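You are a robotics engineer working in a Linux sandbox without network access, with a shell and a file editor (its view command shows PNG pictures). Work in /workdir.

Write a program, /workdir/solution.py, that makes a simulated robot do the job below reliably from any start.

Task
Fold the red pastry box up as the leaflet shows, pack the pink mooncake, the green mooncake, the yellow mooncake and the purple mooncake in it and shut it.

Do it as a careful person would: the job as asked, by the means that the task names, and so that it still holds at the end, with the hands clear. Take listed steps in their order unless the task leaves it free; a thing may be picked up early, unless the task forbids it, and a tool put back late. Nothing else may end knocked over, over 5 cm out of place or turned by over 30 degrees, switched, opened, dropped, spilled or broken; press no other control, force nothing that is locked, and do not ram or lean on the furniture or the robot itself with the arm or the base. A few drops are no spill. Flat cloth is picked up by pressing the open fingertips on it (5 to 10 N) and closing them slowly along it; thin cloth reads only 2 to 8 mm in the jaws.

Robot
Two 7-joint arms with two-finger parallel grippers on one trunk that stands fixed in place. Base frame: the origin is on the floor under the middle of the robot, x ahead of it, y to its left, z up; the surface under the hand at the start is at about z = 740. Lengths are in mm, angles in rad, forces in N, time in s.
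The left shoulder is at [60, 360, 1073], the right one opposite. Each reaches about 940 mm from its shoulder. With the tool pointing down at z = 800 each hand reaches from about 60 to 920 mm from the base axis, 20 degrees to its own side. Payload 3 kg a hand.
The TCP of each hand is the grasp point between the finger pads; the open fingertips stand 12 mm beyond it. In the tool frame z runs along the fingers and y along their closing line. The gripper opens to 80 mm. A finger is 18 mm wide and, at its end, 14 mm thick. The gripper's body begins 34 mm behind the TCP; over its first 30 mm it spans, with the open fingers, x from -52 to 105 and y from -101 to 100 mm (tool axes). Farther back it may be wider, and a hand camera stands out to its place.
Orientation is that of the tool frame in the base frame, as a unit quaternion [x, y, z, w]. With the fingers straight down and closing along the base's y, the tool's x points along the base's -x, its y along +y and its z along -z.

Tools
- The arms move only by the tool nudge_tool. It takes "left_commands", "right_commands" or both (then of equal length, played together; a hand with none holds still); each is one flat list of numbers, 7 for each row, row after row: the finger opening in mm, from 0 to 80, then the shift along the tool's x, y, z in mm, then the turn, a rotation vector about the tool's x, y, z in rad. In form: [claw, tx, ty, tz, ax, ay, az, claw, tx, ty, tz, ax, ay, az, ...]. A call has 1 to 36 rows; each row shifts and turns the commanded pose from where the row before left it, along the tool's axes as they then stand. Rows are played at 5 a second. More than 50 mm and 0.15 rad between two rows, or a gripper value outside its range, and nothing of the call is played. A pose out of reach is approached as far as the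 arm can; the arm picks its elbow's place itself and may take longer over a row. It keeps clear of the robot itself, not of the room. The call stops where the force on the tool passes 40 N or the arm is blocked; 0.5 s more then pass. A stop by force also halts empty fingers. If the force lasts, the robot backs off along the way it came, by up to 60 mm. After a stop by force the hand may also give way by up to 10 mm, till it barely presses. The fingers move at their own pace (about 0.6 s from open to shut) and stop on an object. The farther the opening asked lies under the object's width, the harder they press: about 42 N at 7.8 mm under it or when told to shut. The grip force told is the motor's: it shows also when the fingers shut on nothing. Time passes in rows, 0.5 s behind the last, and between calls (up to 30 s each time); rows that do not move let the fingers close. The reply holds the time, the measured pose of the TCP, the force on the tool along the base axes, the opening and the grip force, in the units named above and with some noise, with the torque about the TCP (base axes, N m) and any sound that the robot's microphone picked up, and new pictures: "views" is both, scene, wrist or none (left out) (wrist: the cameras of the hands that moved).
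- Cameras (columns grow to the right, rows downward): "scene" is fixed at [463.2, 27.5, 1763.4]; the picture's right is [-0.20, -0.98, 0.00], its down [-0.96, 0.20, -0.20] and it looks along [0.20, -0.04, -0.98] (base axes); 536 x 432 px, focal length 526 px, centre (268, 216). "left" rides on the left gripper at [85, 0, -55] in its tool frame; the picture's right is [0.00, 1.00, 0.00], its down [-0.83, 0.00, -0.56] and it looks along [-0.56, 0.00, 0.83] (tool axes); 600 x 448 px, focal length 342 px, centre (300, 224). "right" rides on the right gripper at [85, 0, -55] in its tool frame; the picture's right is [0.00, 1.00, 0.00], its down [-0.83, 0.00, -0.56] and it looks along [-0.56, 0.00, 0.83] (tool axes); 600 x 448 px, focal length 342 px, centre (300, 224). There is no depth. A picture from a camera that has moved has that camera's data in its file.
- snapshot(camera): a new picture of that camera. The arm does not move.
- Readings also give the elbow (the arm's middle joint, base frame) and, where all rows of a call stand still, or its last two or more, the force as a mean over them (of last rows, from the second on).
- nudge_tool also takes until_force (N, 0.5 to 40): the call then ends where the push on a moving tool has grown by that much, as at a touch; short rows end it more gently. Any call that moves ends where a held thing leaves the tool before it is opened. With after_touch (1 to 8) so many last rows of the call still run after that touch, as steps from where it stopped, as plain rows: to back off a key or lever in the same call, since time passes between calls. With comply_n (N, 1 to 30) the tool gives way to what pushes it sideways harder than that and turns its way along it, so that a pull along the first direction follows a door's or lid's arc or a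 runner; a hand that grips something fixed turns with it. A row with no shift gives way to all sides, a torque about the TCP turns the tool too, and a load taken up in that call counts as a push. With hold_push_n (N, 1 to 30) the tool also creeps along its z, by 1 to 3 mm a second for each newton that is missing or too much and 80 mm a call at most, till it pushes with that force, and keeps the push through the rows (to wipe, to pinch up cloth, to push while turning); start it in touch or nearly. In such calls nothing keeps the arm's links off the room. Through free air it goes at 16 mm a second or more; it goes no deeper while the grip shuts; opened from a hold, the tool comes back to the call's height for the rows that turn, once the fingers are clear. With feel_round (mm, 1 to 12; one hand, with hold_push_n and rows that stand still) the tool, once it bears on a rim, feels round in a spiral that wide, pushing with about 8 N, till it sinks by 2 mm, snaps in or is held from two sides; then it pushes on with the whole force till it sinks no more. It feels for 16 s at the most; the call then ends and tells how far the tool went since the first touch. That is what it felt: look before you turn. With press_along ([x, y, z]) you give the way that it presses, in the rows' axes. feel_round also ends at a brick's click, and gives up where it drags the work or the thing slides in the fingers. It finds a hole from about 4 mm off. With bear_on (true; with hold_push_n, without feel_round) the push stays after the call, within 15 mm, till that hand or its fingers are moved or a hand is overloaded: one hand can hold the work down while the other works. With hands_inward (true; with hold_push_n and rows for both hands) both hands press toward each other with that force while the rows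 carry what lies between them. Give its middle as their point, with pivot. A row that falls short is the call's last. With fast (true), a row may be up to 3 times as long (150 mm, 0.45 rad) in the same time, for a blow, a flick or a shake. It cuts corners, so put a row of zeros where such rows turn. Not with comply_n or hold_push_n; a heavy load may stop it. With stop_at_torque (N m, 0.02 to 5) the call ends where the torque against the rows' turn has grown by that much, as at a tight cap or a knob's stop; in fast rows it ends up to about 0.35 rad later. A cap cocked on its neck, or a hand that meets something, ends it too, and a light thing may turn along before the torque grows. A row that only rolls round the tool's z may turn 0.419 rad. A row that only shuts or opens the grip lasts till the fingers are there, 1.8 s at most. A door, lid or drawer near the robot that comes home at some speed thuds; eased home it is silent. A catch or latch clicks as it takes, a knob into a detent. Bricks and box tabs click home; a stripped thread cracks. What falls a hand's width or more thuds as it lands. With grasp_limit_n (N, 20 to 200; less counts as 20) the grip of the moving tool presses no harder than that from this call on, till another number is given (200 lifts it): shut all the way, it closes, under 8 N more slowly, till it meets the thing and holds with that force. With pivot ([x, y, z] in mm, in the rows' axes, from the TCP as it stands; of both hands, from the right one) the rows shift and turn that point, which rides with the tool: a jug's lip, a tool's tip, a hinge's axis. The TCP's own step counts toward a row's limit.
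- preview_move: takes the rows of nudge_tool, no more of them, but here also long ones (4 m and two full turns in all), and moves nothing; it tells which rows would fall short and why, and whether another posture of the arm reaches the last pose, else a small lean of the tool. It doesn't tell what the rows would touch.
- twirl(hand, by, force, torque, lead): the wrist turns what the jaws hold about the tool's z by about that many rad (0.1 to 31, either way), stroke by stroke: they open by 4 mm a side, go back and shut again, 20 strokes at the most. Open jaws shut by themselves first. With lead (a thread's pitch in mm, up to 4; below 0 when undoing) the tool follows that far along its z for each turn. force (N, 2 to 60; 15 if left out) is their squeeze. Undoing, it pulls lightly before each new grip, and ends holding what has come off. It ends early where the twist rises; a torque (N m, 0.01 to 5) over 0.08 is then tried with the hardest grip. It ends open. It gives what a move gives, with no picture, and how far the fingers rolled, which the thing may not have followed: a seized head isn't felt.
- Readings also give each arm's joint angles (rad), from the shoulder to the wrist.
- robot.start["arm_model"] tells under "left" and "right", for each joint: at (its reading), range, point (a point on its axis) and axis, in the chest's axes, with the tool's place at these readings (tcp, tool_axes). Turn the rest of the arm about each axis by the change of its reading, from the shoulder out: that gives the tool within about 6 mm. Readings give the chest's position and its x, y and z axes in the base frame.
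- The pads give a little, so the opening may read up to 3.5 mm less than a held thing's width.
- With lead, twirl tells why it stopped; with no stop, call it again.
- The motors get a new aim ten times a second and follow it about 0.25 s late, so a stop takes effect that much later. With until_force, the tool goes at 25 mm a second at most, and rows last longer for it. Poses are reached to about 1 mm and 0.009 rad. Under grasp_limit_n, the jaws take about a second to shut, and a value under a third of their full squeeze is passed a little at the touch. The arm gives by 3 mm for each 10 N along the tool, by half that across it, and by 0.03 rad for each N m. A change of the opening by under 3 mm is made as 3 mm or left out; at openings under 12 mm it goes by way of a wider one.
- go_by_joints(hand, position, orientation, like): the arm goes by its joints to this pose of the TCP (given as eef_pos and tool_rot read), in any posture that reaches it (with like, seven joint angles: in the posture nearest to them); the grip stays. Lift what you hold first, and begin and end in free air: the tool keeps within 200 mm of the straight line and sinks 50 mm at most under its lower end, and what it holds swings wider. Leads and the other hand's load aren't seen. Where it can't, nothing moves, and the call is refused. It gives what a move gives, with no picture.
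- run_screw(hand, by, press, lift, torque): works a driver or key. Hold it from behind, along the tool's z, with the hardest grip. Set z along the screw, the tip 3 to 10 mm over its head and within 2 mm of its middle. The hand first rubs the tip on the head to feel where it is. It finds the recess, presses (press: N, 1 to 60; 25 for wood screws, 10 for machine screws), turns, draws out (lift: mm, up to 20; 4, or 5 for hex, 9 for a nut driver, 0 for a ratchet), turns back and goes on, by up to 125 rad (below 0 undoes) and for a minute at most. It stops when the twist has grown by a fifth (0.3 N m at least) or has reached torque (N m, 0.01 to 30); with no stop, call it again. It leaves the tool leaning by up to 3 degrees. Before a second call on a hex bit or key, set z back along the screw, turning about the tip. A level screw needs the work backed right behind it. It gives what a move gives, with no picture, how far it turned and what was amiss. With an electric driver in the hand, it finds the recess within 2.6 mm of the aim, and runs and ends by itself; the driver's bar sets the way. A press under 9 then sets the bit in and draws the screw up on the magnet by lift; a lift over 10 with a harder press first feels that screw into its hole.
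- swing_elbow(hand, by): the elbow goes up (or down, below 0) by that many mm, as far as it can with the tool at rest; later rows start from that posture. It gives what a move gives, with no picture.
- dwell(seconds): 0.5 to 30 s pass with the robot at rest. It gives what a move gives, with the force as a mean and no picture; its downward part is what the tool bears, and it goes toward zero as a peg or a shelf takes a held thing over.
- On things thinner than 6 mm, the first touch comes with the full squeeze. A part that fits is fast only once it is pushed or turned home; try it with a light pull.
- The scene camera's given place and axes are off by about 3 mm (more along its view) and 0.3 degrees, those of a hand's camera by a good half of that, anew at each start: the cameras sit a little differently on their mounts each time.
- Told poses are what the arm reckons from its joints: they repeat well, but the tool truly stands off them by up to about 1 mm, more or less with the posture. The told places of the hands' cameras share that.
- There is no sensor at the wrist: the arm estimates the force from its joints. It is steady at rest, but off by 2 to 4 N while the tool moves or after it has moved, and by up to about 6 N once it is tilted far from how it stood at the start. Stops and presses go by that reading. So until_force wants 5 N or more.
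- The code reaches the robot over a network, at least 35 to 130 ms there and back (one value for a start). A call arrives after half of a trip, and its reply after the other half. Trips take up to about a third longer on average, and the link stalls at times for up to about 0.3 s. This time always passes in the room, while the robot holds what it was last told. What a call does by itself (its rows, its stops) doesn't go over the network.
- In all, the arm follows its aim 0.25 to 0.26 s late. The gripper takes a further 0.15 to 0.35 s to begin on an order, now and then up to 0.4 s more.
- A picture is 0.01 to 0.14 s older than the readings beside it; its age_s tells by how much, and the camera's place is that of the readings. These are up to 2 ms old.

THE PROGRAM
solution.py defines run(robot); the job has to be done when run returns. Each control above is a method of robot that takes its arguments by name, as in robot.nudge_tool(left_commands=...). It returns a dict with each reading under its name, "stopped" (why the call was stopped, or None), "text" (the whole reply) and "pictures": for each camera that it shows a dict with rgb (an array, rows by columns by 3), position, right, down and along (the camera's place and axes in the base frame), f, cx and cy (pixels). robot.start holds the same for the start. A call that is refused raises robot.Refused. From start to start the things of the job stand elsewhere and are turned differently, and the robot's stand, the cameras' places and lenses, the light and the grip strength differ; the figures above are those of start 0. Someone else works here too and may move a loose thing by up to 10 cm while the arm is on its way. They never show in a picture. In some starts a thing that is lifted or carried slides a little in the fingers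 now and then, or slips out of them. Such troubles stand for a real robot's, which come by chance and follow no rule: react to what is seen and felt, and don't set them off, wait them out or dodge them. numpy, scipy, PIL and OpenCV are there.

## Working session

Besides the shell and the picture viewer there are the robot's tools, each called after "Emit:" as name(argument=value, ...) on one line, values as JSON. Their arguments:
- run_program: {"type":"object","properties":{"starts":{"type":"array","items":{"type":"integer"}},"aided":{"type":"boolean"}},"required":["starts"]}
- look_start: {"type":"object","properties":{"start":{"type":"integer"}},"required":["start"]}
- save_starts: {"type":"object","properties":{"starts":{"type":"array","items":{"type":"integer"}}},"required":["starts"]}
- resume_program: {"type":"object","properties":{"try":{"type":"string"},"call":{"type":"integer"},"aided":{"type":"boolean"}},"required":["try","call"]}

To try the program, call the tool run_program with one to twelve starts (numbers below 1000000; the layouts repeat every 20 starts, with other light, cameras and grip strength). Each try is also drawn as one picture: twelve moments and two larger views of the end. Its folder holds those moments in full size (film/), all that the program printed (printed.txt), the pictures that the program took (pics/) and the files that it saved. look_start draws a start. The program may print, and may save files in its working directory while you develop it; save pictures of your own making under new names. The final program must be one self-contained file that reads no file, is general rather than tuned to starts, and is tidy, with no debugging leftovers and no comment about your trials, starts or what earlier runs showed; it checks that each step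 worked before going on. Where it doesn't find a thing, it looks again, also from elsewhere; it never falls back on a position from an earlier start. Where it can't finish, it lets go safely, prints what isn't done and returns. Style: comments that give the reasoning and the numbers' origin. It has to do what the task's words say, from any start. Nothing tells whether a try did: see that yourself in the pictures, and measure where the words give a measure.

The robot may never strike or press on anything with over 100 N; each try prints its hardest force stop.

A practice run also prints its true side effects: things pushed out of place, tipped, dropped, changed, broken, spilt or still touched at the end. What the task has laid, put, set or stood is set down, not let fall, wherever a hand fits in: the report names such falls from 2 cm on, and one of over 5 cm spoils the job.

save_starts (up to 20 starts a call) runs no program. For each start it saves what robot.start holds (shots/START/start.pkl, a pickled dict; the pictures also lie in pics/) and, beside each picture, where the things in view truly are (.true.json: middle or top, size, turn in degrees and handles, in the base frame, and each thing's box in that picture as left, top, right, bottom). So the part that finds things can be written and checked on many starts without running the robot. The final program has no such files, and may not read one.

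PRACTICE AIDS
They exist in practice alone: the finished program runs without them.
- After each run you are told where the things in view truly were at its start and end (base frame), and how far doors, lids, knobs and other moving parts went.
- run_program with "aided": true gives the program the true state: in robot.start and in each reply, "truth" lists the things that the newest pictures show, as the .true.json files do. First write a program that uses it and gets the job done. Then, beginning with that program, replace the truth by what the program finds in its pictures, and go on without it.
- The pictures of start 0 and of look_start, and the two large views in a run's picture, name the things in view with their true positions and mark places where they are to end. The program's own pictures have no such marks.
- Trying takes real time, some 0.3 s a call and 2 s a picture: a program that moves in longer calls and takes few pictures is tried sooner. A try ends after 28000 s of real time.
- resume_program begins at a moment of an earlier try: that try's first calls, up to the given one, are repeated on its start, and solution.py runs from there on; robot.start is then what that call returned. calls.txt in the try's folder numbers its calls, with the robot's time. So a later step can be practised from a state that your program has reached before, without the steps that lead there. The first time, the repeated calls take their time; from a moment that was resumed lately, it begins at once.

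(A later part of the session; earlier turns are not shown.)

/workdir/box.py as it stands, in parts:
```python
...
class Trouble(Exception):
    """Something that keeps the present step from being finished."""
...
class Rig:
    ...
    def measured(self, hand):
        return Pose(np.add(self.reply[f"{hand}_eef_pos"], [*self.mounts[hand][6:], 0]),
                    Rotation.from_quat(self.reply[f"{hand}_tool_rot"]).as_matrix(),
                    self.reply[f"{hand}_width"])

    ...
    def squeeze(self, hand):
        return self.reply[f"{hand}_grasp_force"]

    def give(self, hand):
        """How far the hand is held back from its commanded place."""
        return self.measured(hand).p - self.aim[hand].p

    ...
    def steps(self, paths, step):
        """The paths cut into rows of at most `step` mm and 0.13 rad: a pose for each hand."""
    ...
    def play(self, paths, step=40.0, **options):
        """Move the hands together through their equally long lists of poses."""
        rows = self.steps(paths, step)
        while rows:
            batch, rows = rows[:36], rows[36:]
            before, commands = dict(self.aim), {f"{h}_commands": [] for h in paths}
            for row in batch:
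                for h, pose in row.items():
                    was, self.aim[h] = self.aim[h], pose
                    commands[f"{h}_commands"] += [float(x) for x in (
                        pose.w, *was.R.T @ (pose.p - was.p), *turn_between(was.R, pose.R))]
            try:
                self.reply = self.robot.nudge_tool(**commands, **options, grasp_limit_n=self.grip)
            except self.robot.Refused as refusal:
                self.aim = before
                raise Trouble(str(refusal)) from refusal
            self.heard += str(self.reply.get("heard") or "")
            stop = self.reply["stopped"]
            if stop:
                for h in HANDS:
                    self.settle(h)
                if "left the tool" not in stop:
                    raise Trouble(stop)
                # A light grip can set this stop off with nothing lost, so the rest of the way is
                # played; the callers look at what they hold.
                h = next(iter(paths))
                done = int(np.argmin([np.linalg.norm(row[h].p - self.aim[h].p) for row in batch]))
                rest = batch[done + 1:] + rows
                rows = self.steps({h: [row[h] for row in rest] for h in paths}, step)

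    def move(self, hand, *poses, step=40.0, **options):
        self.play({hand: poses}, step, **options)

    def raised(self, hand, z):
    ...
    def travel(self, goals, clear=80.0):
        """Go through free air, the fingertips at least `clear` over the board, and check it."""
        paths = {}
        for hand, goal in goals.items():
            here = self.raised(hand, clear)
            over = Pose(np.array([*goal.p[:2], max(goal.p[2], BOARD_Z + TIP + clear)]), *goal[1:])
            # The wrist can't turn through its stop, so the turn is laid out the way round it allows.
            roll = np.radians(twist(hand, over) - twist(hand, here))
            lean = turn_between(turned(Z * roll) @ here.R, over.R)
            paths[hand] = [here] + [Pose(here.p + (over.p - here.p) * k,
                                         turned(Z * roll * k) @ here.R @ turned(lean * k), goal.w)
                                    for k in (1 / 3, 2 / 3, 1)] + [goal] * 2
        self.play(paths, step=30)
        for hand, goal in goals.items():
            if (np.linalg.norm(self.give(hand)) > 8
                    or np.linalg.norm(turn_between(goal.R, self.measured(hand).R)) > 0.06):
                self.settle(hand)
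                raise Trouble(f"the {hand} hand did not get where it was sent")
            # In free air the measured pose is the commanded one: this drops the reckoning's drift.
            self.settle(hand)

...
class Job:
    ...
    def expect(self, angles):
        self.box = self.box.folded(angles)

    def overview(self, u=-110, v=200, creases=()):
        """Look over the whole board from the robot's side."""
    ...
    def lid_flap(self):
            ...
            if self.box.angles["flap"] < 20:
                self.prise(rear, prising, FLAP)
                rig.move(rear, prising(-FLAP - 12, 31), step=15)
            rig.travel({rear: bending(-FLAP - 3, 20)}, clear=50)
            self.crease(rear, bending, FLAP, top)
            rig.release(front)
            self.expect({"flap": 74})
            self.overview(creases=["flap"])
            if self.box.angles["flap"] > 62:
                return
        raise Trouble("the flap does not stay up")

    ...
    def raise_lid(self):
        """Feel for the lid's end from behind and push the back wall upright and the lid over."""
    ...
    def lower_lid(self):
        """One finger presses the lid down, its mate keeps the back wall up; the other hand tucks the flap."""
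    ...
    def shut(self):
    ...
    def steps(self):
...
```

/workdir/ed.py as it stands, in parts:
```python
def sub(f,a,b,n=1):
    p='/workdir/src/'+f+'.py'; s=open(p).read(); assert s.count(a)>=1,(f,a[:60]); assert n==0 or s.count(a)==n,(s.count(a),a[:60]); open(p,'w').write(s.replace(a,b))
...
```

```bash
cd /workdir && cat src/f_pack.py; cat dev.py; cat whole.py; cat st lg ed.py
```

```text
    # --- packing

    def is_packed(self, colour):
        return (colour in self.cakes
                and np.abs(self.box.local(self.cakes[colour])[:2]).max() < SIDE_U - CAKE_RADIUS)

    def setting(self, hand, spot, z, w):
        """The pose over a spot in the tray.

        With the jaws on a diagonal the fingers find room in the corners and between the cakes.
        """
        poses = [self.box.pose((*spot, z), self.box.tool((u, v)), w) for u in (-1, 1) for v in (-1, 1)]
        return min(poses, key=lambda pose: abs(twist(hand, pose)))

    def free_spots(self, colour):
        taken = [self.box.local(self.cakes[c])[:2] for c in CAKES if c != colour and self.is_packed(c)]
        return [s for s in SPOTS if all(np.linalg.norm(s - t) > 2 * CAKE_RADIUS - 8 for t in taken)]

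    def seek(self, colour):
        for u, v in ((-110, 200), (-200, 260), (-40, 280), (-110, 140)):
            if colour in self.overview(u, v):
                return
        raise Trouble(f"the {colour} mooncake is not to be seen")

    def grasp_for(self, colour):
        """The hand that gets at the cake and the tray best, its pose round the cake, and its room."""
        cake = self.cakes[colour]
        axis, others = cake_seat(self.board, cake)[1], [p for c, p in self.cakes.items() if c != colour]
        options = []
        for hand in HANDS:
            room, pose = plan_grasp(hand, cake, axis, self.box, self.leaflet, others)
            farthest = max(stretch(hand, p, -Z) for p in (pose.p, self.box.point(0, 0, 30)))
            options.append((room - max(farthest - LONGEST_STRETCH, 0) - farthest / 20, hand, pose, room))
        return max(options, key=lambda option: option[0])[1:]

    def pick(self, colour, hand, pose):
        """Close in on the cake by sight, grip it lightly and lift it."""
        rig = self.rig
        other = HANDS[1 - HANDS.index(hand)]
        side = 1 if other == "left" else -1
        rig.travel({other: self.parked(other, side * max(side * pose.p[1], side * self.box.origin[1]))})
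        for height in (80, 35, 35, 35):
            rig.travel({hand: Pose(pose.p + height * Z, *pose[1:])}, clear=70 if height > 35 else 0)
            cake, before = self.sighting([rig.view(hand)], colour), self.cakes[colour]
            if cake is None:
                raise Trouble(f"the {colour} mooncake is not where it was")
            self.cakes[colour] = cake
            moved = np.linalg.norm(cake - before)
            if moved > 8:
                raise Trouble(f"the {colour} mooncake has moved")
            pose = Pose(cake + TIP * Z, *pose[1:])
            if height == 35 and moved < 3:
                break
        rig.move(hand, pose, step=4, until_force=7)
        # The cake meets the pads at an opening of about 46.4, each mm less presses 3 to 4 N harder,
        # and it dents at 7.  The jaws overshoot least after a short stroke, so each one starts at 49.
        for w in (45.6, 45.1, 44.6, 44.0, 43.4):
            rig.move(hand, pose._replace(w=49))
            rig.move(hand, pose._replace(w=w))
            if rig.squeeze(hand) > 2:
                # A first short lift, from which a cake that slips out takes no harm.
                rig.move(hand, Pose(pose.p + 6 * Z, pose.R, w), step=2)
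                if rig.squeeze(hand) > 1.4:
                    break
                rig.move(hand, pose._replace(w=w), step=3)
        else:
            rig.move(hand, pose)
            raise Trouble(f"the fingers get no hold on the {colour} mooncake")
        self.carrier, self.taken_at = hand, pose
        rig.move(hand, rig.raised(hand, CARRY_Z), step=15)
        self.check_held(colour)

    def check_held(self, colour):
        """See that the cake fills its place between the fingers; returns the picture."""
        rig, hand = self.rig, self.carrier
        view, (p, R, _) = rig.view(hand), rig.measured(hand)
        due = np.zeros(view.size, np.uint8)
        cv2.fillConvexPoly(due, cv2.convexHull(np.int32(cake_silhouette(view, p + TIP * R[:, 2]))), 1)
        if view.shows(colour)[due > 0].mean() < 0.4:
            self.carrier = None
            raise Trouble(f"the {colour} mooncake is not in the hand")
        return view

    def set_down(self, pose):
        """Lower the cake to this pose, let it go and rise."""
        rig, hand = self.rig, self.carrier
        p, R, w = pose._replace(w=rig.aim[hand].w)
        rig.move(hand, Pose(p + (rig.aim[hand].p - p) * Z, R, w), Pose(p + 10 * Z, R, w), step=12)
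        rig.move(hand, Pose(p - 0.5 * Z, R, w), step=3)
        rig.move(hand, Pose(p - 0.5 * Z, R, pose.w))
        self.carrier = None
        rig.move(hand, rig.raised(hand, 90), step=15)

    def pack(self, colour):
        rig = self.rig
        # Under a grip limit the jaws close in steps of 3, too coarse for a cake.
        rig.grip = NO_GRIP_LIMIT
        if not self.carrier:
            self.seek(colour)
            hand, pose, room = self.grasp_for(colour)
            # One that has slipped into the tray is set down anew, if the fingers fit round it.
            if self.is_packed(colour) and room < 0:
                return
            self.pick(colour, hand, pose)
        hand, spots = self.carrier, self.free_spots(colour)
        if not spots:
            raise Trouble("the tray has no free place")
        # Each hand fills its own end of the tray first.
        spot = min(spots, key=lambda s: s[1] * (-1 if hand == self.box.rear else 1) - s[0] / 10)
        rig.travel({hand: self.setting(hand, spot, CARRY_Z, rig.aim[hand].w)}, clear=CARRY_Z)
        # The cake hides much of the box now, so this look only counts if the box has been moved.
        before = self.box
        self.refit([self.check_held(colour), rig.view("scene")])
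        if np.linalg.norm(self.box.origin - before.origin) < 7:
            self.box = before
        self.set_down(self.setting(hand, spot, CARD + CAKE_HEIGHT / 2, 54))
        self.seek(colour)
        if not self.is_packed(colour):
            raise Trouble(f"the {colour} mooncake is not in the box")

    # --- shutting

    def behind_lid(self, v, z, lean):
        """Shut fingers behind the lid, by the edge of their tips that points to the tray."""
        return self.box.pose((0, v, z), self.box.tool((0, 1), (0, lean)), 0, (-FINGER_HALF, 0, TIP))

    def across_lid(self, place, lean, w):
        """The jaws along the box, by the inner edge of the fingertip nearer to the front."""
        R = self.box.tool((-1, 0), (0, lean))
        return self.box.pose((0, *place), R, w, (0, -w / 2 * np.sign(R[:, 1] @ self.box.v), TIP))

    def room_to_pack_and_shut(self):
        def poses():
            rear, front = self.box.rear, self.box.front
            return ([(h, self.setting(h, s, 14, 54)) for h in HANDS for s in SPOTS]
                    + [(front, self.rim_hold()), (rear, self.behind_lid(290, 35, 38)),
                       (rear, self.across_lid((10, 56), 8, 80)), (rear, self.across_lid((20, 110), 45, 80))])

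        self.make_room(poses)

    def back_wall(self):
        """Break the back wall's crease in, lifting the lid by its near wing; the lid then stays ajar."""
        rig, box = self.rig, self.box

        def at(angle, w, up=0):
            # The grip lies 123 from the crease and 27 up the wing; the wrist turns along in part.
            r = 123 + min(angle / 10, 1)
            place = (2 - WING_U, END_V + r * cos(angle) - 27 * sin(angle),
                     1.5 + r * sin(angle) + 27 * cos(angle) + up)
            return box.pose(place, box.tool((0, 1), (0, -0.6 * angle)), w, (0, 0, 3))

        rig.travel({box.rear: at(0, 24)})
        rig.move(box.rear, at(0, 0))
        rig.move(box.rear, *[at(a, 0) for a in range(4, 57, 4)])
        rig.dwell(3)
        rig.move(box.rear, at(56, 20))
        rig.move(box.rear, at(56, 20, 40))

    def raise_lid(self):
        """Feel for the lid's end from behind and push the back wall upright and the lid over."""
        rig, hand = self.rig, self.box.rear
        rig.travel({hand: self.behind_lid(310, 170, 10)})
        rig.travel({hand: self.behind_lid(290, 35, 38)}, clear=0)
        for v in np.arange(287.5, 255, -2.5):
            rig.move(hand, self.behind_lid(v, 35, 38))
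            held_back = rig.give(hand) @ self.box.v
            if held_back > 1.5:
                break
        else:
            raise Trouble("the lid's end was not felt")
        # The end touches the finger's slanting back, `up` from its tip and 207.5 from the crease.
        tip, finger = np.array([v + held_back - END_V, 33.5]), np.array([sin(38), cos(38)])
        up = -tip @ finger + np.sqrt((tip @ finger) ** 2 - tip @ tip + 207.5 ** 2)
        start = np.degrees(np.arctan2(*(tip + up * finger)[::-1]))

        def at(wall, bend, r, lean):
            """The fingertip r along the lid, the back wall at `wall` and the lid bent by `bend`."""
            lid = wall + bend
            slope = max(lid, 90 - lean)
            return self.behind_lid(
                END_V + WALL * cos(wall) + LID * cos(lid) + 1.5 * sin(lid) - (LID - r) * cos(slope),
                1.5 + WALL * sin(wall) + LID * sin(lid) - 1.5 * cos(lid) - (LID - r) * sin(slope), lean)

        rig.move(hand, *[at(a, min(8, a - start + 3), np.interp(a, [start, 50, 60, 88], [LID - up, 128, 128, 96]),
                            np.interp(a, [45, 75], [38, 48])) for a in np.linspace(start, 90, 16)[1:]])
        rig.move(hand, *[at(90, bend, 96, np.interp(bend, [20, 50], [48, 40])) for bend in range(11, 51, 3)])

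    def lower_lid(self):
        """One finger presses the lid down, its mate keeps the back wall up; the other hand tucks the flap."""
        rig, box = self.rig, self.box
        rear, front = box.rear, box.front

        def on_lid(ajar, r):
            return np.array([END_V - r * cos(ajar) + 1.5 * sin(ajar), RIM + 0.2 + r * sin(ajar) + 1.5 * cos(ajar)])

        def clamp(ajar, gap=0.3):
            """One fingertip behind the back wall, 47 high, and the other one, 80 away, on the lid."""
            heel, way = np.array([END_V + 1.5 + gap, 47.0]), np.array([-cos(ajar), sin(ajar)])
            off = on_lid(ajar, 0) - heel
            toe = on_lid(ajar, -off @ way + np.sqrt((off @ way) ** 2 - off @ off + 80 ** 2))
            return self.across_lid(toe, np.degrees(np.arctan2(toe[1] - heel[1], heel[0] - toe[0])), 80)

        def tucking(v, z):
            return box.pose((0, v, z), box.tool((0, -1), (0, -38)), 60, (-FINGER_HALF, 0, TIP))

        # The hand leans less than the lid while it opens, so that the heel passes over the crease.
        rig.move(rear, self.across_lid(on_lid(40, 87), 40, 0))
        rig.move(rear, *[self.across_lid(on_lid(40, 87 - 3 * k), 40 - 1.6 * k, 16 * k) for k in (1, 2, 3, 4, 5, 5)])
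        rig.move(rear, clamp(40, 6), clamp(40, 4), clamp(38, 2), clamp(35, 1.5), clamp(33, 1), step=5)
        rig.move(front, self.rim_hold(61), tucking(-100, 80), tucking(-112, 90), step=10)
        rig.move(rear, *[clamp(ajar) for ajar in np.linspace(31, 20, 6)])
        # At 20 the flap's end hangs just over the front wall: it is pushed in and goes down behind it.
        rig.move(front, tucking(-85, 88), tucking(-65, 84), step=4)
        rig.play({front: [tucking(-65 - 0.65 * k, 84 - 3.1 * k) for k in range(1, 6)],
                  rear: [clamp(20 - 1.3 * k) for k in range(1, 6)]})
        rig.move(rear, clamp(12), clamp(10.5), clamp(9.5))
        rig.move(front, tucking(-82, 72), tucking(-115, 85), step=6)
        rig.move(rear, *[clamp(ajar) for ajar in np.linspace(8, -1.8, 8)])
        rig.dwell(4)
        rig.move(rear, clamp(0, 2), clamp(3, 4), step=2)
        rig.move(rear, rig.raised(rear, 75), step=5)

    def shut(self):
        self.overview()
        for colour in CAKES:
            if not self.is_packed(colour):
                self.pack(colour)
        self.rig.grip = CARD_GRIP
        self.pin(self.box.front, self.rim_hold, 22)
        self.back_wall()
        self.raise_lid()
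        self.lower_lid()
        self.expect({"back wall": 90, "lid": 90, "flap": 87})
        self.rig.dwell(5)
        self.look(HANDS, ["lid"])
        if abs(self.box.angles["lid"] - 90) > 5:
            raise Trouble("the lid does not stay shut")

    # --- the whole

    def let_go(self):
        """Take both hands up and off the work.  Jaws that pinch card open first; a cake stays held."""
        rig = self.rig
        for hand in HANDS:
            now = rig.measured(hand)
            w = 24 if 1.5 < now.w < 20 else rig.aim[hand].w
            rig.move(hand, *[Pose(now.p + Z, rig.aim[hand].R, w)] * 4, step=10)
            rig.move(hand, rig.raised(hand, CARRY_Z if hand == self.carrier else 120), step=12)

    def give_up(self):
        """Put a cake that is still held back where it was taken, and clear the hands."""
        with suppress(Trouble):
            if self.carrier:
                p, R, _ = self.taken_at
                self.rig.travel({self.carrier: Pose(p + 70 * Z, R, self.rig.aim[self.carrier].w)})
                self.set_down(self.taken_at)
        with suppress(Trouble):
            self.rig.travel({h: self.parked(h) for h in HANDS}, clear=120)

    def steps(self):
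        yield "looking the table over", self.survey
        for side in (-1, 1):
            yield f"the {SIDE_NAME[side]} side wall", partial(self.side_wall, side)
        yield "the front ears", partial(self.ears, -1)
        yield "the back ears", partial(self.ears, 1)
        yield "the front wall", self.front_wall
        yield "setting the back ears", self.set_back_ears
        for side in (-1, 1):
            yield f"the {SIDE_NAME[side]} lid wing", partial(self.wing, side)
        yield "the lid's flap", self.lid_flap
        yield "placing the box for packing", self.room_to_pack_and_shut
        for colour in CAKES:
            yield f"packing the {colour} mooncake", partial(self.pack, colour)
        yield "shutting the box", self.shut

    def attempt(self, name, step):
        """Do a step; after a mishap it starts again, with a fresh look at how things stand."""
        for _ in range(4):
            try:
                step()
                return True
            except Trouble as trouble:
                print(f"{name}: {trouble}")
                with suppress(Trouble):
                    self.let_go()
        return False


def run(robot):
    job = Job(robot)
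    steps = list(job.steps())
    for done, (name, step) in enumerate(steps):
        if not job.attempt(name, step):
            job.give_up()
            print("Not done:", ", ".join(name for name, _ in steps[done:]))
            return
    print("The box is folded, packed and shut.")
"""dev wrapper: proxy robot that logs, saves views with truth"""
import sys,pickle,inspect,numpy as np,os
np.set_printoptions(precision=1,suppress=True,linewidth=200)
def log(*a):
    with open('log.txt','a') as f: f.write(' '.join(str(x) for x in a)+'\n')
def ii(x): return ','.join('%d'%round(a) for a in x)
SH={'inner wall':'IW','wall top':'WT','front wall':'FW','left lid wing':'lW','right lid wing':'rW','right front ear':'rFE','left front ear':'lFE','right back ear':'rBE','left back ear':'lBE','lid flap':'FL','lid':'LID','back wall':'BW','right side':'rS','left side':'lS'}
KNOWN={'stopped','text','t','chest position','chest axes','pictures','truth','heard','taken'}
class Proxy:
    def __init__(s,robot,save=True):
        s.r=robot; s.start=robot.start; s.Refused=robot.Refused; s.T={}; s.now={}; s.old={}; s.n=0; s.rig=None; s.save=save; s.note(robot.start); s.age={}
    def note(s,rep):
        s.now={}
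        for t in rep.get('truth') or []:
            n=t['name'].replace('red pastry box','').strip(); n=SH.get(n,n or 'box'); s.T[n]=t; s.now[n]=t
    def state(s):
        o=[]
        for k in SH.values():
            if k in s.now and abs(s.now[k]['now']-s.old.get(k,0))>1.9: s.old[k]=s.now[k]['now']; o.append(f"{k}={s.old[k]:.0f}")
        b=s.now.get('box')
        if b:
            q=np.array([*b['centre'],b['yaw']%360,b['tilt']])
            if abs(q-s.old.get('box',0)).max()>1: s.old['box']=q; o.append('box=%.0f,%.0f,%.0f,%.0f,t%.0f'%tuple(q))
        for k,t in s.now.items():
            if k.endswith('mooncake') and 'goal' not in k:
                q=np.array([*t['centre'],t['tilt']])
                if abs(q-s.old.get(k,0)).max()>2: s.old[k]=q; o.append(k[:2]+'=%.0f,%.0f,%.0f,t%.0f'%tuple(q))
        return ' '.join(o)
    def pose(s):
        """true x,y,heading from the newest truth"""
        N=s.now
        if 'box' not in N: return None
        t=N['box']; a=np.radians(t['yaw']); A=[(0,0)];B=[t['centre'][:2]]
        flat=abs(N.get('BW',{'now':9})['now'])<2
        for n,q,ok in (('FW',(0,-81.5),1),('BW',(0,81.5),1),('rS',(76.5,0),1),('lS',(-76.5,0),1),('LID',(0,134.7),flat),('FL',(0,287.6),flat)):
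            if n in N and ok: A.append(q);B.append(N[n]['pivot'][:2])
        A=np.array(A)@[1,1j];B=np.array(B)@[1,1j]
        r=((B-B.mean())*np.conj(A-A.mean())).sum()+3000*np.exp(1j*a); r/=abs(r); o=B.mean()-r*A.mean()
        return np.array([o.real,o.imag,np.degrees(np.angle(r))+90])
    def where(s):
        o=[]; f=sys._getframe(2)
        while f:
            if f.f_code.co_filename.endswith('box.py') and f.f_code.co_name not in ('play','move','run','view','<listcomp>','<lambda>','attempt','<dictcomp>'): o.append((f.f_code.co_name,f.f_lineno))
            f=f.f_back
        return '<'.join(n for n,_ in o[:2])+(':%d'%o[0][1] if o else '')
    def __getattr__(s,name):
        def call(**kw):
            rep=getattr(s.r,name)(**kw); s.n+=1
            if name=='preview_move': return rep
            s.note(rep); o=f"{s.n} {s.where()} t{rep.get('t',0):.0f}"
            if name=='snapshot':
                o+=' '+kw['camera']
                if s.save: pickle.dump(dict(cam=kw['camera'],pic=rep['pictures'][kw['camera']],truth=s.now,pose=s.pose(),where=s.where(),read={k:v for k,v in rep.items() if k[:4] in('left','righ')}),open(f'v{s.n:03d}.pkl','wb'))
            for h in ('left','right') if name!='snapshot' else ():
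                F=np.array(rep[h+'_wrist_force']); moved=h+'_commands' in kw
                if s.rig and name!='snapshot' and (moved or np.linalg.norm(F)>8):
                    o+=f" {h[0] if moved else '('+h[0]} e{ii(np.array(rep[h+'_eef_pos'])-s.rig.aim[h].p)} F{ii(F)}"
                    if moved and (rep[h+'_grasp_force']>.5 and s.rig.aim[h].w>1 or abs(rep[h+'_width']-s.rig.aim[h].w)>1): o+=f" w{rep[h+'_width']}/{rep[h+'_grasp_force']}"
            for k in rep:
                if k not in KNOWN and k[:4] not in ('left','righ'): o+=f' {k}={rep[k]}'
            if rep.get('heard'): o+=' heard='+rep['heard']
            if rep['stopped']: o+=' STOP '+rep['stopped'][:100]
            log(o,'|',s.state())
            return rep
        return call
def load(robot,save=True):
    M={'__name__':'box'}; src=open('/workdir/box.py').read().replace('    return (shift[best], turn[best]) if','    globals()["LACK"]=(lack[stay],np.flatnonzero(spare[stay]<0)); return (shift[best], turn[best]) if'); exec(compile(src,'/workdir/box.py','exec'),M)
    P=Proxy(robot,save); init=M['Rig'].__init__
    def new(self,r): init(self,r); P.rig=self
    M['Rig'].__init__=new; M['print']=lambda *a:(log('PRINT',*a),print(*a)); M['log']=log; M['P']=P
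    return M,P
def true_angles(P,box):
    far='r' if np.cos(np.radians(P.T['box']['yaw']))>0 else 'l'; near='l' if far=='r' else 'r'
    N={'front wall':'FW','wall top':'WT','inner wall':'IW','back wall':'BW','lid':'LID','flap':'FL'}
    for s,k in (('near',near),('far',far)): N.update({s+' wall':k+'S',s+' wing':k+'W',s+' front ear':k+'FE',s+' back ear':k+'BE'})
    return {n:P.T[k]['now'] for n,k in N.items() if k in P.T}
def main(robot,first=0,last=99,setup=None,tries=None):
    M,P=load(robot); Job=M['Job']; refit=Job.refit; plan=M['plan_place']
    def refit2(self,views,creases=()):
        b0=self.box; r=refit(self,views,creases); tp=P.pose(); o='FIT moved %.1f'%np.linalg.norm(b0.origin-self.box.origin)
        if tp is not None:
            e=self.box.place-tp; A=true_angles(P,self.box); o+=' err %.1f,%.1f,%.1f '%(e[0],e[1],M['wrapped'](e[2]))
            o+=' '.join('%s %.0f(%.0f)'%(c,self.box.angles[c],A.get(c,-999)) for c in creases)
        else: o+=' '+' '.join('%s %.0f'%(c,self.box.angles[c]) for c in creases)
        log(o); pickle.dump(dict(place=self.box.place,angles=self.box.angles,mounts=self.rig.mounts,board=self.board.place,leaflet=self.leaflet.place,cakes=self.cakes),open(f's{P.n:03d}.pkl','wb'))
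        return r
    def plan2(*a,**k):
        r=plan(*a,**k); log('PLAN',r and '%.0f,%.0f,%.0fdeg'%(r[0].real,r[0].imag,np.degrees(r[1])),'lack',*M['LACK']); return r
    Job.refit=refit2; M['plan_place']=plan2
    job=Job(P)
    if setup: setup(M,P,job)
    for i,(name,step) in list(enumerate(job.steps()))[first:last]:
        log('STEP',i,name,'call',P.n)
        if not job.attempt(name,step): log('FAILED',name); break
        if i==0: log('FIT survey err',job.box.place-P.pose() if P.pose() is not None else '', 'leaflet',job.board.local(job.leaflet.origin),list(job.cakes))
    else: log('DONE')
    P.snapshot(camera='scene')
def restore(run,n):
    def setup(M,P,job):
        import glob
        f=[f for f in sorted(glob.glob(f'/workdir/runs/{run}/s[0-9]*.pkl')) if int(f[-7:-4])<=n][-1]; S=pickle.load(open(f,'rb'))
        job.box=M['Box'](*S['place'],S['angles']); job.board=M['Frame'](*S['board']); job.leaflet=M['Frame'](*S['leaflet']); job.cakes=S['cakes']; P.n=n
        for c in S['mounts']: job.rig.mounts[c][:]=S['mounts'][c]
        for h in M['HANDS']: job.rig.aim[h]=job.rig.measured(h)._replace(w=float(np.clip(round(job.rig.measured(h).w),0,80)))
    return setup
import sys; sys.path.insert(0,'/workdir')
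import dev
def run(robot): dev.main(robot)
#!/bin/bash
# st run step [lines]: the log of one step
d=$(ls -d /workdir/runs/$1* | tail -1); echo $d
awk -v s="STEP $2 " 'index($0,"STEP ")==1{p=(index($0,s)==1)} p' $d/log.txt | grep -v "t0 \(left\|right\|scene\) | $" | sed 's/; the commanded pose.*| /| /; s/stopped in row.*STOP/STOP/' | cut -c1-${W:-150} | tail -n +${F:-1} | head -${3:-200}
#!/bin/bash
for d in $(ls -d /workdir/runs/*/ | sort | tail -${1:-1}); do echo $d; cut -c1-${W:-200} $d/log.txt | grep -E "${G:-.}"; tail -5 $d/printed.txt; done
def sub(f,a,b,n=1):
    p='/workdir/src/'+f+'.py'; s=open(p).read(); assert s.count(a)>=1,(f,a[:60]); assert n==0 or s.count(a)==n,(s.count(a),a[:60]); open(p,'w').write(s.replace(a,b))
def between(f,a,b,new):
    p='/workdir/src/'+f+'.py'; s=open(p).read(); i=s.index(a); j=s.index(b,i) if b else len(s); open(p,'w').write(s[:i]+new+s[j:])
```

```bash
cd /workdir && ls runs | tail -14; grep -n -B6 -A3 "PRINT" runs/074_start8/log.txt | cut -c1-170 | head -70
```

```text
070_start5
070_start9
071_start0
071_start1
071_start2
071_start4
072_start0
073_start0
074_start13
074_start14
074_start19
074_start6
074_start7
074_start8
306-253 hold<pin:632 t539 l e2,-1,6 F-1,1,14 | 
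307-254 hold<pin:634 t540 l e3,0,11 F-4,7,25 | 
308-255 pin<lid_flap:916 t0 right | 
309-FIT moved 0.8 err 1.8,-1.1,-0.3 
310-256 travel<feel_edge:617 t545 (l e3,0,11 F-2,4,24 r e-1,1,1 F0,0,0 w28.4/0.0 | 
311-257 feel_edge<prise:929 t546 (l e4,-2,11 F1,1,21 r e0,5,4 F-2,7,9 | box=593,165,750,180,t0
312:PRINT the lid's flap: the fingertip did not come down on the board
313-258 let_go:1452 t548 l e0,-1,0 F2,-1,0 (r e1,4,4 F-2,4,10 | 
314-259 let_go:1453 t551 l e0,-1,0 F1,-1,-2 (r e1,3,4 F-1,4,10 | 
315-260 let_go:1452 t552 r e0,1,0 F0,0,0 | 
--
515-432 lower_lid<shut:1426 t844 r e0,1,0 F-1,0,0 | 
516-433 dwell<shut:551 t849 | 
517-434 travel<look:617 t853 l e1,-1,0 F1,0,0 r e0,0,-1 F0,0,1 | 
518-435 look<shut:838 t0 left | 
519-436 look<shut:838 t0 right | 
520-FIT moved 15.9 err 0.8,-1.3,-0.0 lid 96(93)
521:PRINT shutting the box: the lid does not stay shut
522-437 let_go:1452 t856 l e1,0,0 F1,1,0 | 
523-438 let_go:1453 t856 l e1,0,0 F2,0,0 | 
524-439 let_go:1452 t858 r e0,1,0 F0,0,1 | 
--
551-464 raise_lid<shut:1370 t900 (l e3,-1,10 F2,-2,22 r e-1,0,0 F0,-1,2 | 
552-465 raise_lid<shut:1370 t901 (l e3,-1,10 F2,-2,22 r e0,1,0 F0,-1,1 | 
553-466 raise_lid<shut:1370 t902 (l e3,-1,10 F2,-2,22 r e-1,1,1 F-1,-1,1 | 
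554-467 raise_lid<shut:1370 t903 (l e3,-1,10 F2,-2,22 r e-1,0,1 F0,0,2 | 
555-468 raise_lid<shut:1370 t904 (l e3,-1,10 F2,-2,21 r e0,1,1 F0,-1,2 | 
556-469 raise_lid<shut:1370 t905 (l e3,-1,10 F2,-2,22 r e-1,1,1 F0,-1,1 | 
557:PRINT shutting the box: the lid's end was not felt
558-470 let_go:1452 t906 l e0,-1,0 F2,0,-2 | 
559-471 let_go:1453 t908 l e0,0,1 F3,0,-4 | 
560-472 let_go:1452 t910 r e0,1,0 F1,0,2 | 
--
587-497 raise_lid<shut:1370 t950 (l e3,-1,9 F4,-1,19 r e0,0,1 F1,-1,1 | 
588-498 raise_lid<shut:1370 t951 (l e3,-1,9 F4,-1,19 r e0,1,1 F0,0,1 | 
589-499 raise_lid<shut:1370 t952 (l e3,-1,9 F4,-1,19 r e0,0,0 F0,0,2 | 
590-500 raise_lid<shut:1370 t953 (l e3,-1,9 F4,-1,19 r e0,0,0 F0,-1,2 | 
591-501 raise_lid<shut:1370 t954 (l e3,-1,9 F4,-1,19 r e0,0,1 F0,-2,2 | 
592-502 raise_lid<shut:1370 t954 (l e3,-1,9 F4,-1,19 r e0,0,0 F0,-1,2 | 
593:PRINT shutting the box: the lid's end was not felt
594-503 let_go:1452 t956 l e0,0,0 F3,0,-2 | 
595-504 let_go:1453 t958 l e0,0,0 F3,1,-2 | 
596-505 let_go:1452 t959 r e0,0,0 F0,-1,2 | 
--
623-530 raise_lid<shut:1370 t1000 (l e3,-1,9 F3,-1,20 r e0,1,0 F2,0,1 | 
624-531 raise_lid<shut:1370 t1001 (l e3,-1,9 F3,-1,19 r e0,1,0 F0,0,2 | 
625-532 raise_lid<shut:1370 t1002 (l e3,-1,9 F3,-2,20 r e0,1,0 F1,2,2 | 
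626-533 raise_lid<shut:1370 t1002 (l e3,-1,9 F3,-2,19 r e-1,1,0 F0,0,2 | 
627-534 raise_lid<shut:1370 t1003 (l e3,-1,9 F3,-1,20 r e-1,1,0 F0,0,2 | 
628-535 raise_lid<shut:1370 t1004 (l e3,-1,9 F3,-1,20 r e-1,0,1 F0,1,2 | 
629:PRINT shutting the box: the lid's end was not felt
630-536 let_go:1452 t1006 l e0,-1,0 F3,0,-1 | 
631-537 let_go:1453 t1008 l e0,0,0 F2,0,-2 | 
632-538 let_go:1452 t1009 r e0,1,0 F0,1,2 | 
```

```bash
cd /workdir && for r in runs/074*; do echo $r; grep -E " w[0-9.]+/" $r/log.txt | grep -E "travel|make_room|front_wall|back_wall|ears|lid" | cut -c1-130 | awk 'NR<=25'; done | head -120
```

```text
runs/074_start13
41 travel<feel_edge:617 t83 l e0,1,-1 F1,1,-1 w9.3/0.1 (r e3,0,12 F4,0,28 | 
54 travel<side_panel:617 t116 l e0,0,0 F0,0,0 w15.0/0.0 (r e1,1,11 F-2,-1,31 | lS=17
71 travel<ears:617 t154 l e0,0,-1 F-1,2,-2 w51.7/0.0 (r e1,0,8 F-2,-2,18 | 
72 ears:1045 t156 l e0,1,0 F-1,2,-1 w31.5/0.0 (r e1,0,8 F-2,-2,19 | 
73 ears:1046 t162 l e0,1,0 F-2,3,-1 w4.0/0.8 (r e1,0,8 F-2,-1,18 | lFE=144
80 ears:1045 t182 l e0,0,-1 F0,2,-1 w32.1/0.0 (r e2,0,8 F-3,-1,18 | 
98 ears:1045 t222 (l e3,-1,9 F-2,0,17 r e-1,-1,1 F-2,-1,-2 w25.5/0.2 | 
99 ears:1046 t227 (l e3,-1,9 F-2,1,17 r e0,0,0 F-4,0,0 w4.0/1.3 | lBE=144 lS=88
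106 ears:1045 t244 (l e3,-1,9 F-1,1,17 r e-1,0,0 F-1,0,-1 w26.2/0.1 | 
107 ears:1046 t249 (l e3,-1,9 F-1,1,16 r e1,-1,0 F-1,-2,-2 w7.0/0.1 | rBE=141
119 front_wall:1078 t275 r e-1,1,0 F-1,1,0 w6.8/0.1 | 
120 front_wall:1079 t277 r e0,0,5 F-4,0,10 w2.9/21.9 | lS=90
134 front_wall:1098 t313 l e0,0,2 F-1,0,4 w40.3/1.1 (r e0,-1,5 F-4,-1,10 | IW=47 rFE=92 lFE=90 rS=90
135 front_wall:1099 t317 l e0,-1,2 F-2,-2,1 w19.2/17.2 (r e0,0,5 F-2,3,8 | IW=84 rFE=90 box=512,97,750,168,t0
136 front_wall:1102 t318 r e0,0,1 F0,2,2 w2.9/22.2 | IW=94
146 seat_tabs<front_wall:1131 t328 l e0,1,1 F-1,2,-2 w9.3/21.8 | box=510,95,754,168,t0
186 make_room<side_panel:893 t403 l e0,0,0 F0,1,0 w2.9/35.8 | 
187 make_room<side_panel:895 t405 l e0,0,0 F-1,3,-2 w2.9/22.2 | box=510,93,750,182,t0
277 travel<pack:617 t581 l e1,0,1 F-1,3,-1 w44.8/4.7 | pi=539,118,824,t0
303 travel<pack:617 t618 r e-1,0,1 F-2,-1,-1 w45.4/1.8 | gr=539,64,824,t0
327 travel<pack:617 t653 l e0,-1,0 F0,2,-3 w44.8/4.9 | ye=487,113,822,t14
355 travel<pack:617 t695 r e1,2,-3 F-2,-2,-2 w45.0/2.6 | pu=485,62,821,t0
373 travel<back_wall:617 t720 (l e2,-1,8 F-4,1,21 r e-1,0,-1 F0,-1,2 w25.3/0.2 | 
374 back_wall<shut:1358 t721 (l e2,-1,8 F-4,1,22 r e0,0,2 F-2,0,-1 w10.3/0.0 | 
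375 back_wall<shut:1359 t725 (l e2,1,8 F-2,4,22 r e0,-1,1 F-3,-5,-3 w2.9/21.9 | rW=90 box=512,93,752,181,t1
runs/074_start14
30 travel<feel_edge:617 t48 l e1,1,-1 F-2,0,0 w10.4/0.1 (r e3,-1,12 F2,0,26 | 
52 travel<feel_edge:617 t96 l e0,1,1 F0,2,1 w10.1/0.0 (r e3,-1,12 F4,0,25 | 
76 ears:1045 t146 l e0,2,1 F1,-1,0 w25.5/0.1 (r e1,0,9 F-2,-2,18 | 
77 ears:1046 t152 l e0,2,0 F-1,-3,0 w4.2/3.1 (r e1,1,8 F0,-1,16 | lFE=143 box=584,99,752,175,t0
79 ears:1048 t157 l e6,-26,0 F1,0,-1 w3.9/1.7 stopped in row 4 (left hand)=the held thing left the tool; the commanded pose is now
84 travel<ears:617 t172 l e0,2,1 F0,1,1 w52.1/0.1 | 
85 ears:1045 t173 l e0,1,0 F-1,2,3 w31.9/0.1 | 
86 ears:1046 t178 l e0,2,0 F1,0,1 w3.9/2.0 | rFE=139 box=578,93,751,171,t0
103 ears:1045 t211 (l e1,1,9 F-3,2,19 r e-1,-2,0 F1,-1,0 w26.6/0.1 | 
104 ears:1046 t217 (l e2,0,9 F-2,1,18 r e0,-2,0 F0,2,-1 w4.2/2.5 | FW=-2 lBE=144 box=578,93,751,169,t1
111 ears:1045 t233 (l e2,0,9 F-1,0,17 r e0,-1,0 F1,-1,-2 w26.6/0.0 | 
112 ears:1046 t240 (l e1,0,8 F-1,0,18 r e1,-1,0 F4,-1,0 w3.9/0.9 | rBE=144
123 travel<front_wall:617 t264 l e1,1,1 F0,-1,1 r e0,-1,1 F3,2,0 w31.1/0.1 | 
124 front_wall:1078 t265 r e0,-1,0 F3,2,0 w11.2/0.4 | 
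125 front_wall:1079 t266 r e0,-1,5 F1,1,10 w2.8/21.8 | lS=90 box=580,93,750,169,t0
142 front_wall:1099 t309 l e1,2,0 F-1,3,3 w10.1/16.8 (r e1,0,4 F4,2,7 | IW=109 WT=69 rFE=90 box=582,93,750,169,t0
143 front_wall:1102 t310 r e0,-1,0 F6,2,0 w2.8/22.2 | box=580,91,751,169,t0
153 seat_tabs<front_wall:1131 t320 l e1,1,0 F0,1,1 w9.5/19.3 | box=581,92,753,169,t1
177 set_back_ears:1161 t355 (l e1,1,7 F0,1,20 r e0,0,0 F2,0,1 w22.1/0.3 | rBE=158
191 travel<make_room:617 t389 l e0,2,1 F2,0,2 w25.2/0.0 r e1,-1,-1 F1,2,-1 | 
192 make_room<side_panel:893 t390 l e0,0,0 F2,1,2 w2.8/37.2 | 
193 make_room<side_panel:895 t392 l e0,0,0 F1,2,1 w2.8/18.7 | box=583,93,751,185,t0
235 make_room<side_panel:893 t488 l e0,1,0 F0,-1,-1 w2.8/37.0 | box=612,90,752,180,t0
236 make_room<side_panel:895 t490 l e0,1,0 F0,-3,3 w2.8/19.2 | box=600,160,751,181,t0
290 make_room<room_to_pack_and_shut:893 t603 l e0,1,0 F0,0,2 w2.8/36.8 | 
runs/074_start19
47 make_room<side_panel:893 t95 r e-1,-2,0 F0,0,0 w2.9/19.7 | 
48 make_room<side_panel:895 t97 r e0,-1,0 F1,2,-1 w2.9/19.9 | box=530,71,751,1,t0
93 ears:1046 t200 (l e2,2,8 F-2,-1,20 r e0,-1,0 F0,2,-1 w4.6/1.2 | rFE=143 rS=86
101 ears:1046 t221 (l e3,2,8 F-1,-1,19 r e1,-2,0 F0,0,0 w4.7/1.3 | lFE=142 lS=87
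118 ears:1045 t255 l e1,1,1 F-1,-2,2 w3.8/1.8 (r e1,-1,9 F-2,-3,19 | 
119 ears:1046 t261 l e1,2,1 F-2,-3,2 w4.4/2.6 (r e2,-1,9 F-2,-2,19 | rBE=143
121 ears:1048 t266 l e3,-12,1 F-1,-2,-1 w3.4/0.4 stopped in row 7 (left hand)=the held thing left the tool; the commanded pose is 
128 ears:1046 t287 l e1,2,1 F0,1,2 w4.6/1.1 | lBE=135 box=515,64,751,354,t0
140 make_room<front_wall:893 t313 r e0,-2,0 F0,0,1 w2.9/20.2 | lS=90 box=519,63,751,354,t0
141 make_room<front_wall:895 t315 r e0,-1,0 F-1,0,1 w2.9/19.8 | box=519,64,751,0,t0
149 front_wall:1078 t330 l e0,1,0 F1,0,0 w2.9/19.9 | box=521,64,751,0,t0
150 front_wall:1079 t332 l e1,1,5 F-2,0,12 w2.9/20.3 | 
166 front_wall:1098 t370 (l e2,3,5 F-1,2,13 r e0,-1,2 F-1,2,3 w40.3/1.1 | IW=48 WT=98 rFE=90 lFE=92 rS=90 lS=90
167 front_wall:1099 t374 (l e2,2,5 F2,1,12 r e0,-3,2 F-2,0,3 w9.3/20.2 | IW=109 WT=71 lFE=90 box=523,63,750,1,t0
168 front_wall:1102 t374 l e1,0,1 F2,-3,4 w2.9/19.8 | 
180 seat_tabs<front_wall:1131 t387 r e1,-2,0 F0,0,-1 w9.4/19.8 | IW=98 WT=82 box=523,64,753,0,t1
221 make_room<side_panel:893 t461 r e0,-2,0 F0,2,0 w2.9/20.0 | box=524,64,751,1,t1
222 make_room<side_panel:895 t464 r e-1,-2,0 F1,0,1 w2.9/19.8 | box=511,64,751,353,t1
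252 make_room<side_panel:893 t527 r e0,-2,0 F1,0,-2 w2.9/20.4 | 
253 make_room<side_panel:895 t531 r e0,-2,0 F0,0,-1 w2.9/20.1 | box=475,-3,752,1,t1
307 make_room<room_to_pack_and_shut:893 t646 r e-1,-2,0 F0,2,0 w2.9/20.1 | box=470,-2,752,0,t1
308 make_room<room_to_pack_and_shut:895 t649 r e0,-2,0 F-2,0,-2 w2.9/19.9 | box=471,-41,752,1,t1
335 travel<pack:617 t692 l e1,1,1 F0,-2,0 w45.5/2.3 | pi=501,-12,825,t0
359 travel<pack:617 t726 r e-1,-1,0 F2,-1,-2 w43.0/14.5 | gr=496,-68,824,t0
387 travel<pack:617 t768 l e0,1,1 F0,0,0 w45.8/3.1 | ye=445,-12,825,t1
runs/074_start6
19 travel<feel_edge:617 t32 (l e4,0,14 F1,0,24 r e-1,-2,0 F0,1,2 w3.9/0.1 | 
36 make_room<side_panel:893 t74 r e0,0,0 F-2,1,1 w3.9/0.1 | 
37 make_room<side_panel:895 t76 r e0,0,0 F-1,1,1 w2.8/21.4 | box=622,-75,751,359,t0
49 travel<feel_edge:617 t96 (l e4,0,13 F0,0,24 r e0,0,1 F0,0,1 w3.4/0.1 | 
63 travel<side_panel:617 t131 (l e3,0,13 F-3,2,26 r e0,0,1 F-2,1,1 w11.5/0.0 | rS=17
81 ears:1045 t172 (l e2,-1,8 F-2,2,16 r e-1,0,0 F-1,0,1 w6.4/0.1 | 
82 ears:1046 t177 (l e2,-1,8 F-1,2,16 r e-1,0,1 F-1,0,0 w4.5/2.0 | rFE=142
89 ears:1045 t197 (l e3,-1,8 F0,1,16 r e0,0,1 F-2,0,1 w33.6/0.1 | 
90 ears:1046 t203 (l e3,-1,8 F1,0,14 r e0,0,0 F0,1,0 w4.2/1.8 | lFE=144 box=620,-75,751,359,t0
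107 ears:1045 t237 l e0,0,0 F0,0,0 w26.6/0.1 (r e1,0,8 F-3,0,19 | 
108 ears:1046 t243 l e1,0,0 F0,1,0 w4.5/0.9 (r e1,0,8 F-2,0,18 | rBE=144
115 ears:1045 t259 l e0,0,0 F1,0,-1 w30.0/0.0 (r e1,0,8 F-2,0,18 | 
116 ears:1046 t264 l e1,0,0 F0,1,-1 w4.2/1.4 (r e1,0,8 F-2,0,18 | lBE=144
128 front_wall:1078 t290 l e1,0,0 F0,0,-2 w2.8/36.2 | rS=90 box=622,-76,751,359,t0
129 front_wall:1079 t292 l e1,0,5 F-2,0,8 w2.8/21.8 | 
144 front_wall:1099 t332 r e0,1,1 F-1,4,3 w17.4/17.1 | IW=92 WT=76 lFE=90 box=624,-77,750,359,t0
145 front_wall:1102 t332 l e2,-1,1 F0,-2,1 w2.8/21.7 | IW=101 WT=71
153 seat_tabs<front_wall:1131 t341 r e-1,0,0 F-1,1,1 w9.5/21.7 | 
173 travel<pin:617 t369 l e0,1,1 F-1,1,-1 r e1,-1,-1 F0,1,3 w61.3/0.0 | 
188 release<set_back_ears:641 t401 r e-1,-1,0 F0,0,0 w61.3/0.1 | 
189 release<set_back_ears:642 t402 r e0,-1,1 F-1,1,0 w61.3/0.1 | 
194 make_room<side_panel:893 t415 r e0,-1,1 F-1,2,2 w2.8/21.7 | box=626,-74,752,359,t0
195 make_room<side_panel:895 t417 r e0,-1,1 F-2,0,1 w2.8/22.3 | box=638,-74,752,351,t0
237 make_room<side_panel:893 t514 r e-1,0,0 F0,2,2 w2.8/35.6 | 
238 make_room<side_panel:895 t518 r e-1,-1,0 F0,2,1 w2.8/21.8 | box=603,-169,751,359,t0
runs/074_start7
37 make_room<side_panel:893 t74 l e0,0,0 F0,0,0 w2.9/19.9 | 
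38 make_room<side_panel:895 t77 l e0,0,0 F1,1,-1 w2.9/20.0 | box=600,104,751,179,t0
74 ears:1045 t149 l e0,0,0 F-2,2,2 w2.9/18.3 (r e1,1,8 F-2,-1,17 | 
75 ears:1046 t155 l e1,0,-1 F-2,2,-1 w4.4/0.9 (r e1,1,8 F-2,-1,17 | lFE=144
83 ears:1046 t180 l e0,-1,0 F2,1,-1 w3.9/0.9 (r e2,2,8 F-1,-3,17 | rFE=145
100 ears:1045 t214 (l e1,-1,8 F-4,1,21 r e0,0,1 F2,-1,2 w4.2/1.2 | 
101 ears:1046 t219 (l e1,-1,8 F-4,1,21 r e0,1,0 F-1,-1,0 w4.7/2.1 | lBE=143
108 ears:1045 t236 (l e1,-1,8 F-2,-1,20 r e0,1,1 F0,-1,2 w4.2/1.0 | 
109 ears:1046 t241 (l e1,-1,8 F-2,-1,20 r e1,1,0 F0,-2,1 w4.2/1.3 | rBE=144
121 front_wall:1078 t267 r e0,0,1 F0,-1,1 w2.9/20.2 | lS=90
122 front_wall:1079 t268 r e1,0,6 F-3,-2,11 w2.9/19.9 | 
137 front_wall:1099 t307 l e0,-2,1 F0,-3,2 w20.0/15.9 (r e1,1,5 F0,-1,10 | IW=81 WT=84 rFE=90 lFE=90 box=599,105,750,180,t0
138 front_wall:1102 t309 r e1,1,1 F2,0,3 w2.9/19.8 | IW=92 WT=76
148 seat_tabs<front_wall:1131 t319 l e0,0,0 F0,1,-2 w9.4/19.9 | box=598,101,753,180,t1
189 make_room<side_panel:893 t391 l e0,0,0 F0,0,-1 w2.9/19.4 | 
```

```bash
cd /workdir && cat > /tmp/e1.py <<'EOF'
from ed import *
sub('c_rig','''        rows = self.steps(paths, step)
        while rows:
''','''        rows, waits = self.steps(paths, step), 0
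        while rows:
''')
sub('c_rig','''                rows = self.steps({h: [row[h] for row in rest] for h in paths}, step)
''','''                rows = self.steps({h: [row[h] for row in rest] for h in paths}, step)
            # Under a grip limit the jaws may close at only 20 mm a second; they get time to arrive.
            if not rows and waits < 4 and any(map(self.still_closing, paths)):
                rows, waits = [{h: self.aim[h] for h in paths}] * 5, waits + 1
''')
sub('c_rig','''    def give(self, hand):''','''    def still_closing(self, hand):
        return self.measured(hand).w > self.aim[hand].w + 2.5 and self.squeeze(hand) < 1

    def give(self, hand):''')
sub('c_rig','''                                    for k in (1 / 3, 2 / 3, 1)] + [goal] * 2
        self.play(paths, step=30)
''','''                                    for k in (1 / 3, 2 / 3, 1)]
        self.play(paths, step=30)
        self.play({hand: [goal] * 2 for hand, goal in goals.items()}, step=30)
''')
sub('e_job','''            if self.box.angles["flap"] > 62:
                return
''','''            # From above, the pictures only tell whether it stands; its angle follows from the bend.
            if self.box.angles["flap"] > 62:
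                return self.expect({"flap": 74})
''')
sub('f_pack','''    def shut(self):
        self.overview()
''','''    def shut(self):
        if self.box.angles["lid"]:
            raise Trouble("the lid has sprung open")
        self.overview()
''')
sub('f_pack','''        self.raise_lid()
        self.lower_lid()
        self.expect({"back wall": 90, "lid": 90, "flap": 87})
''','''        self.raise_lid()
        self.expect({"back wall": 88, "lid": 92, "flap": 87})
        self.lower_lid()
''')
sub('f_pack','''        if abs(self.box.angles["lid"] - 90) > 5:''','''        if self.box.angles["lid"] < 85:''')
EOF
python3 /tmp/e1.py && ./mk && timeout 500 python3 smoke.py 3 | tail -5; cp box.py solution.py
```

```text
3 355 8:-8,-10,0 8!696,70
```

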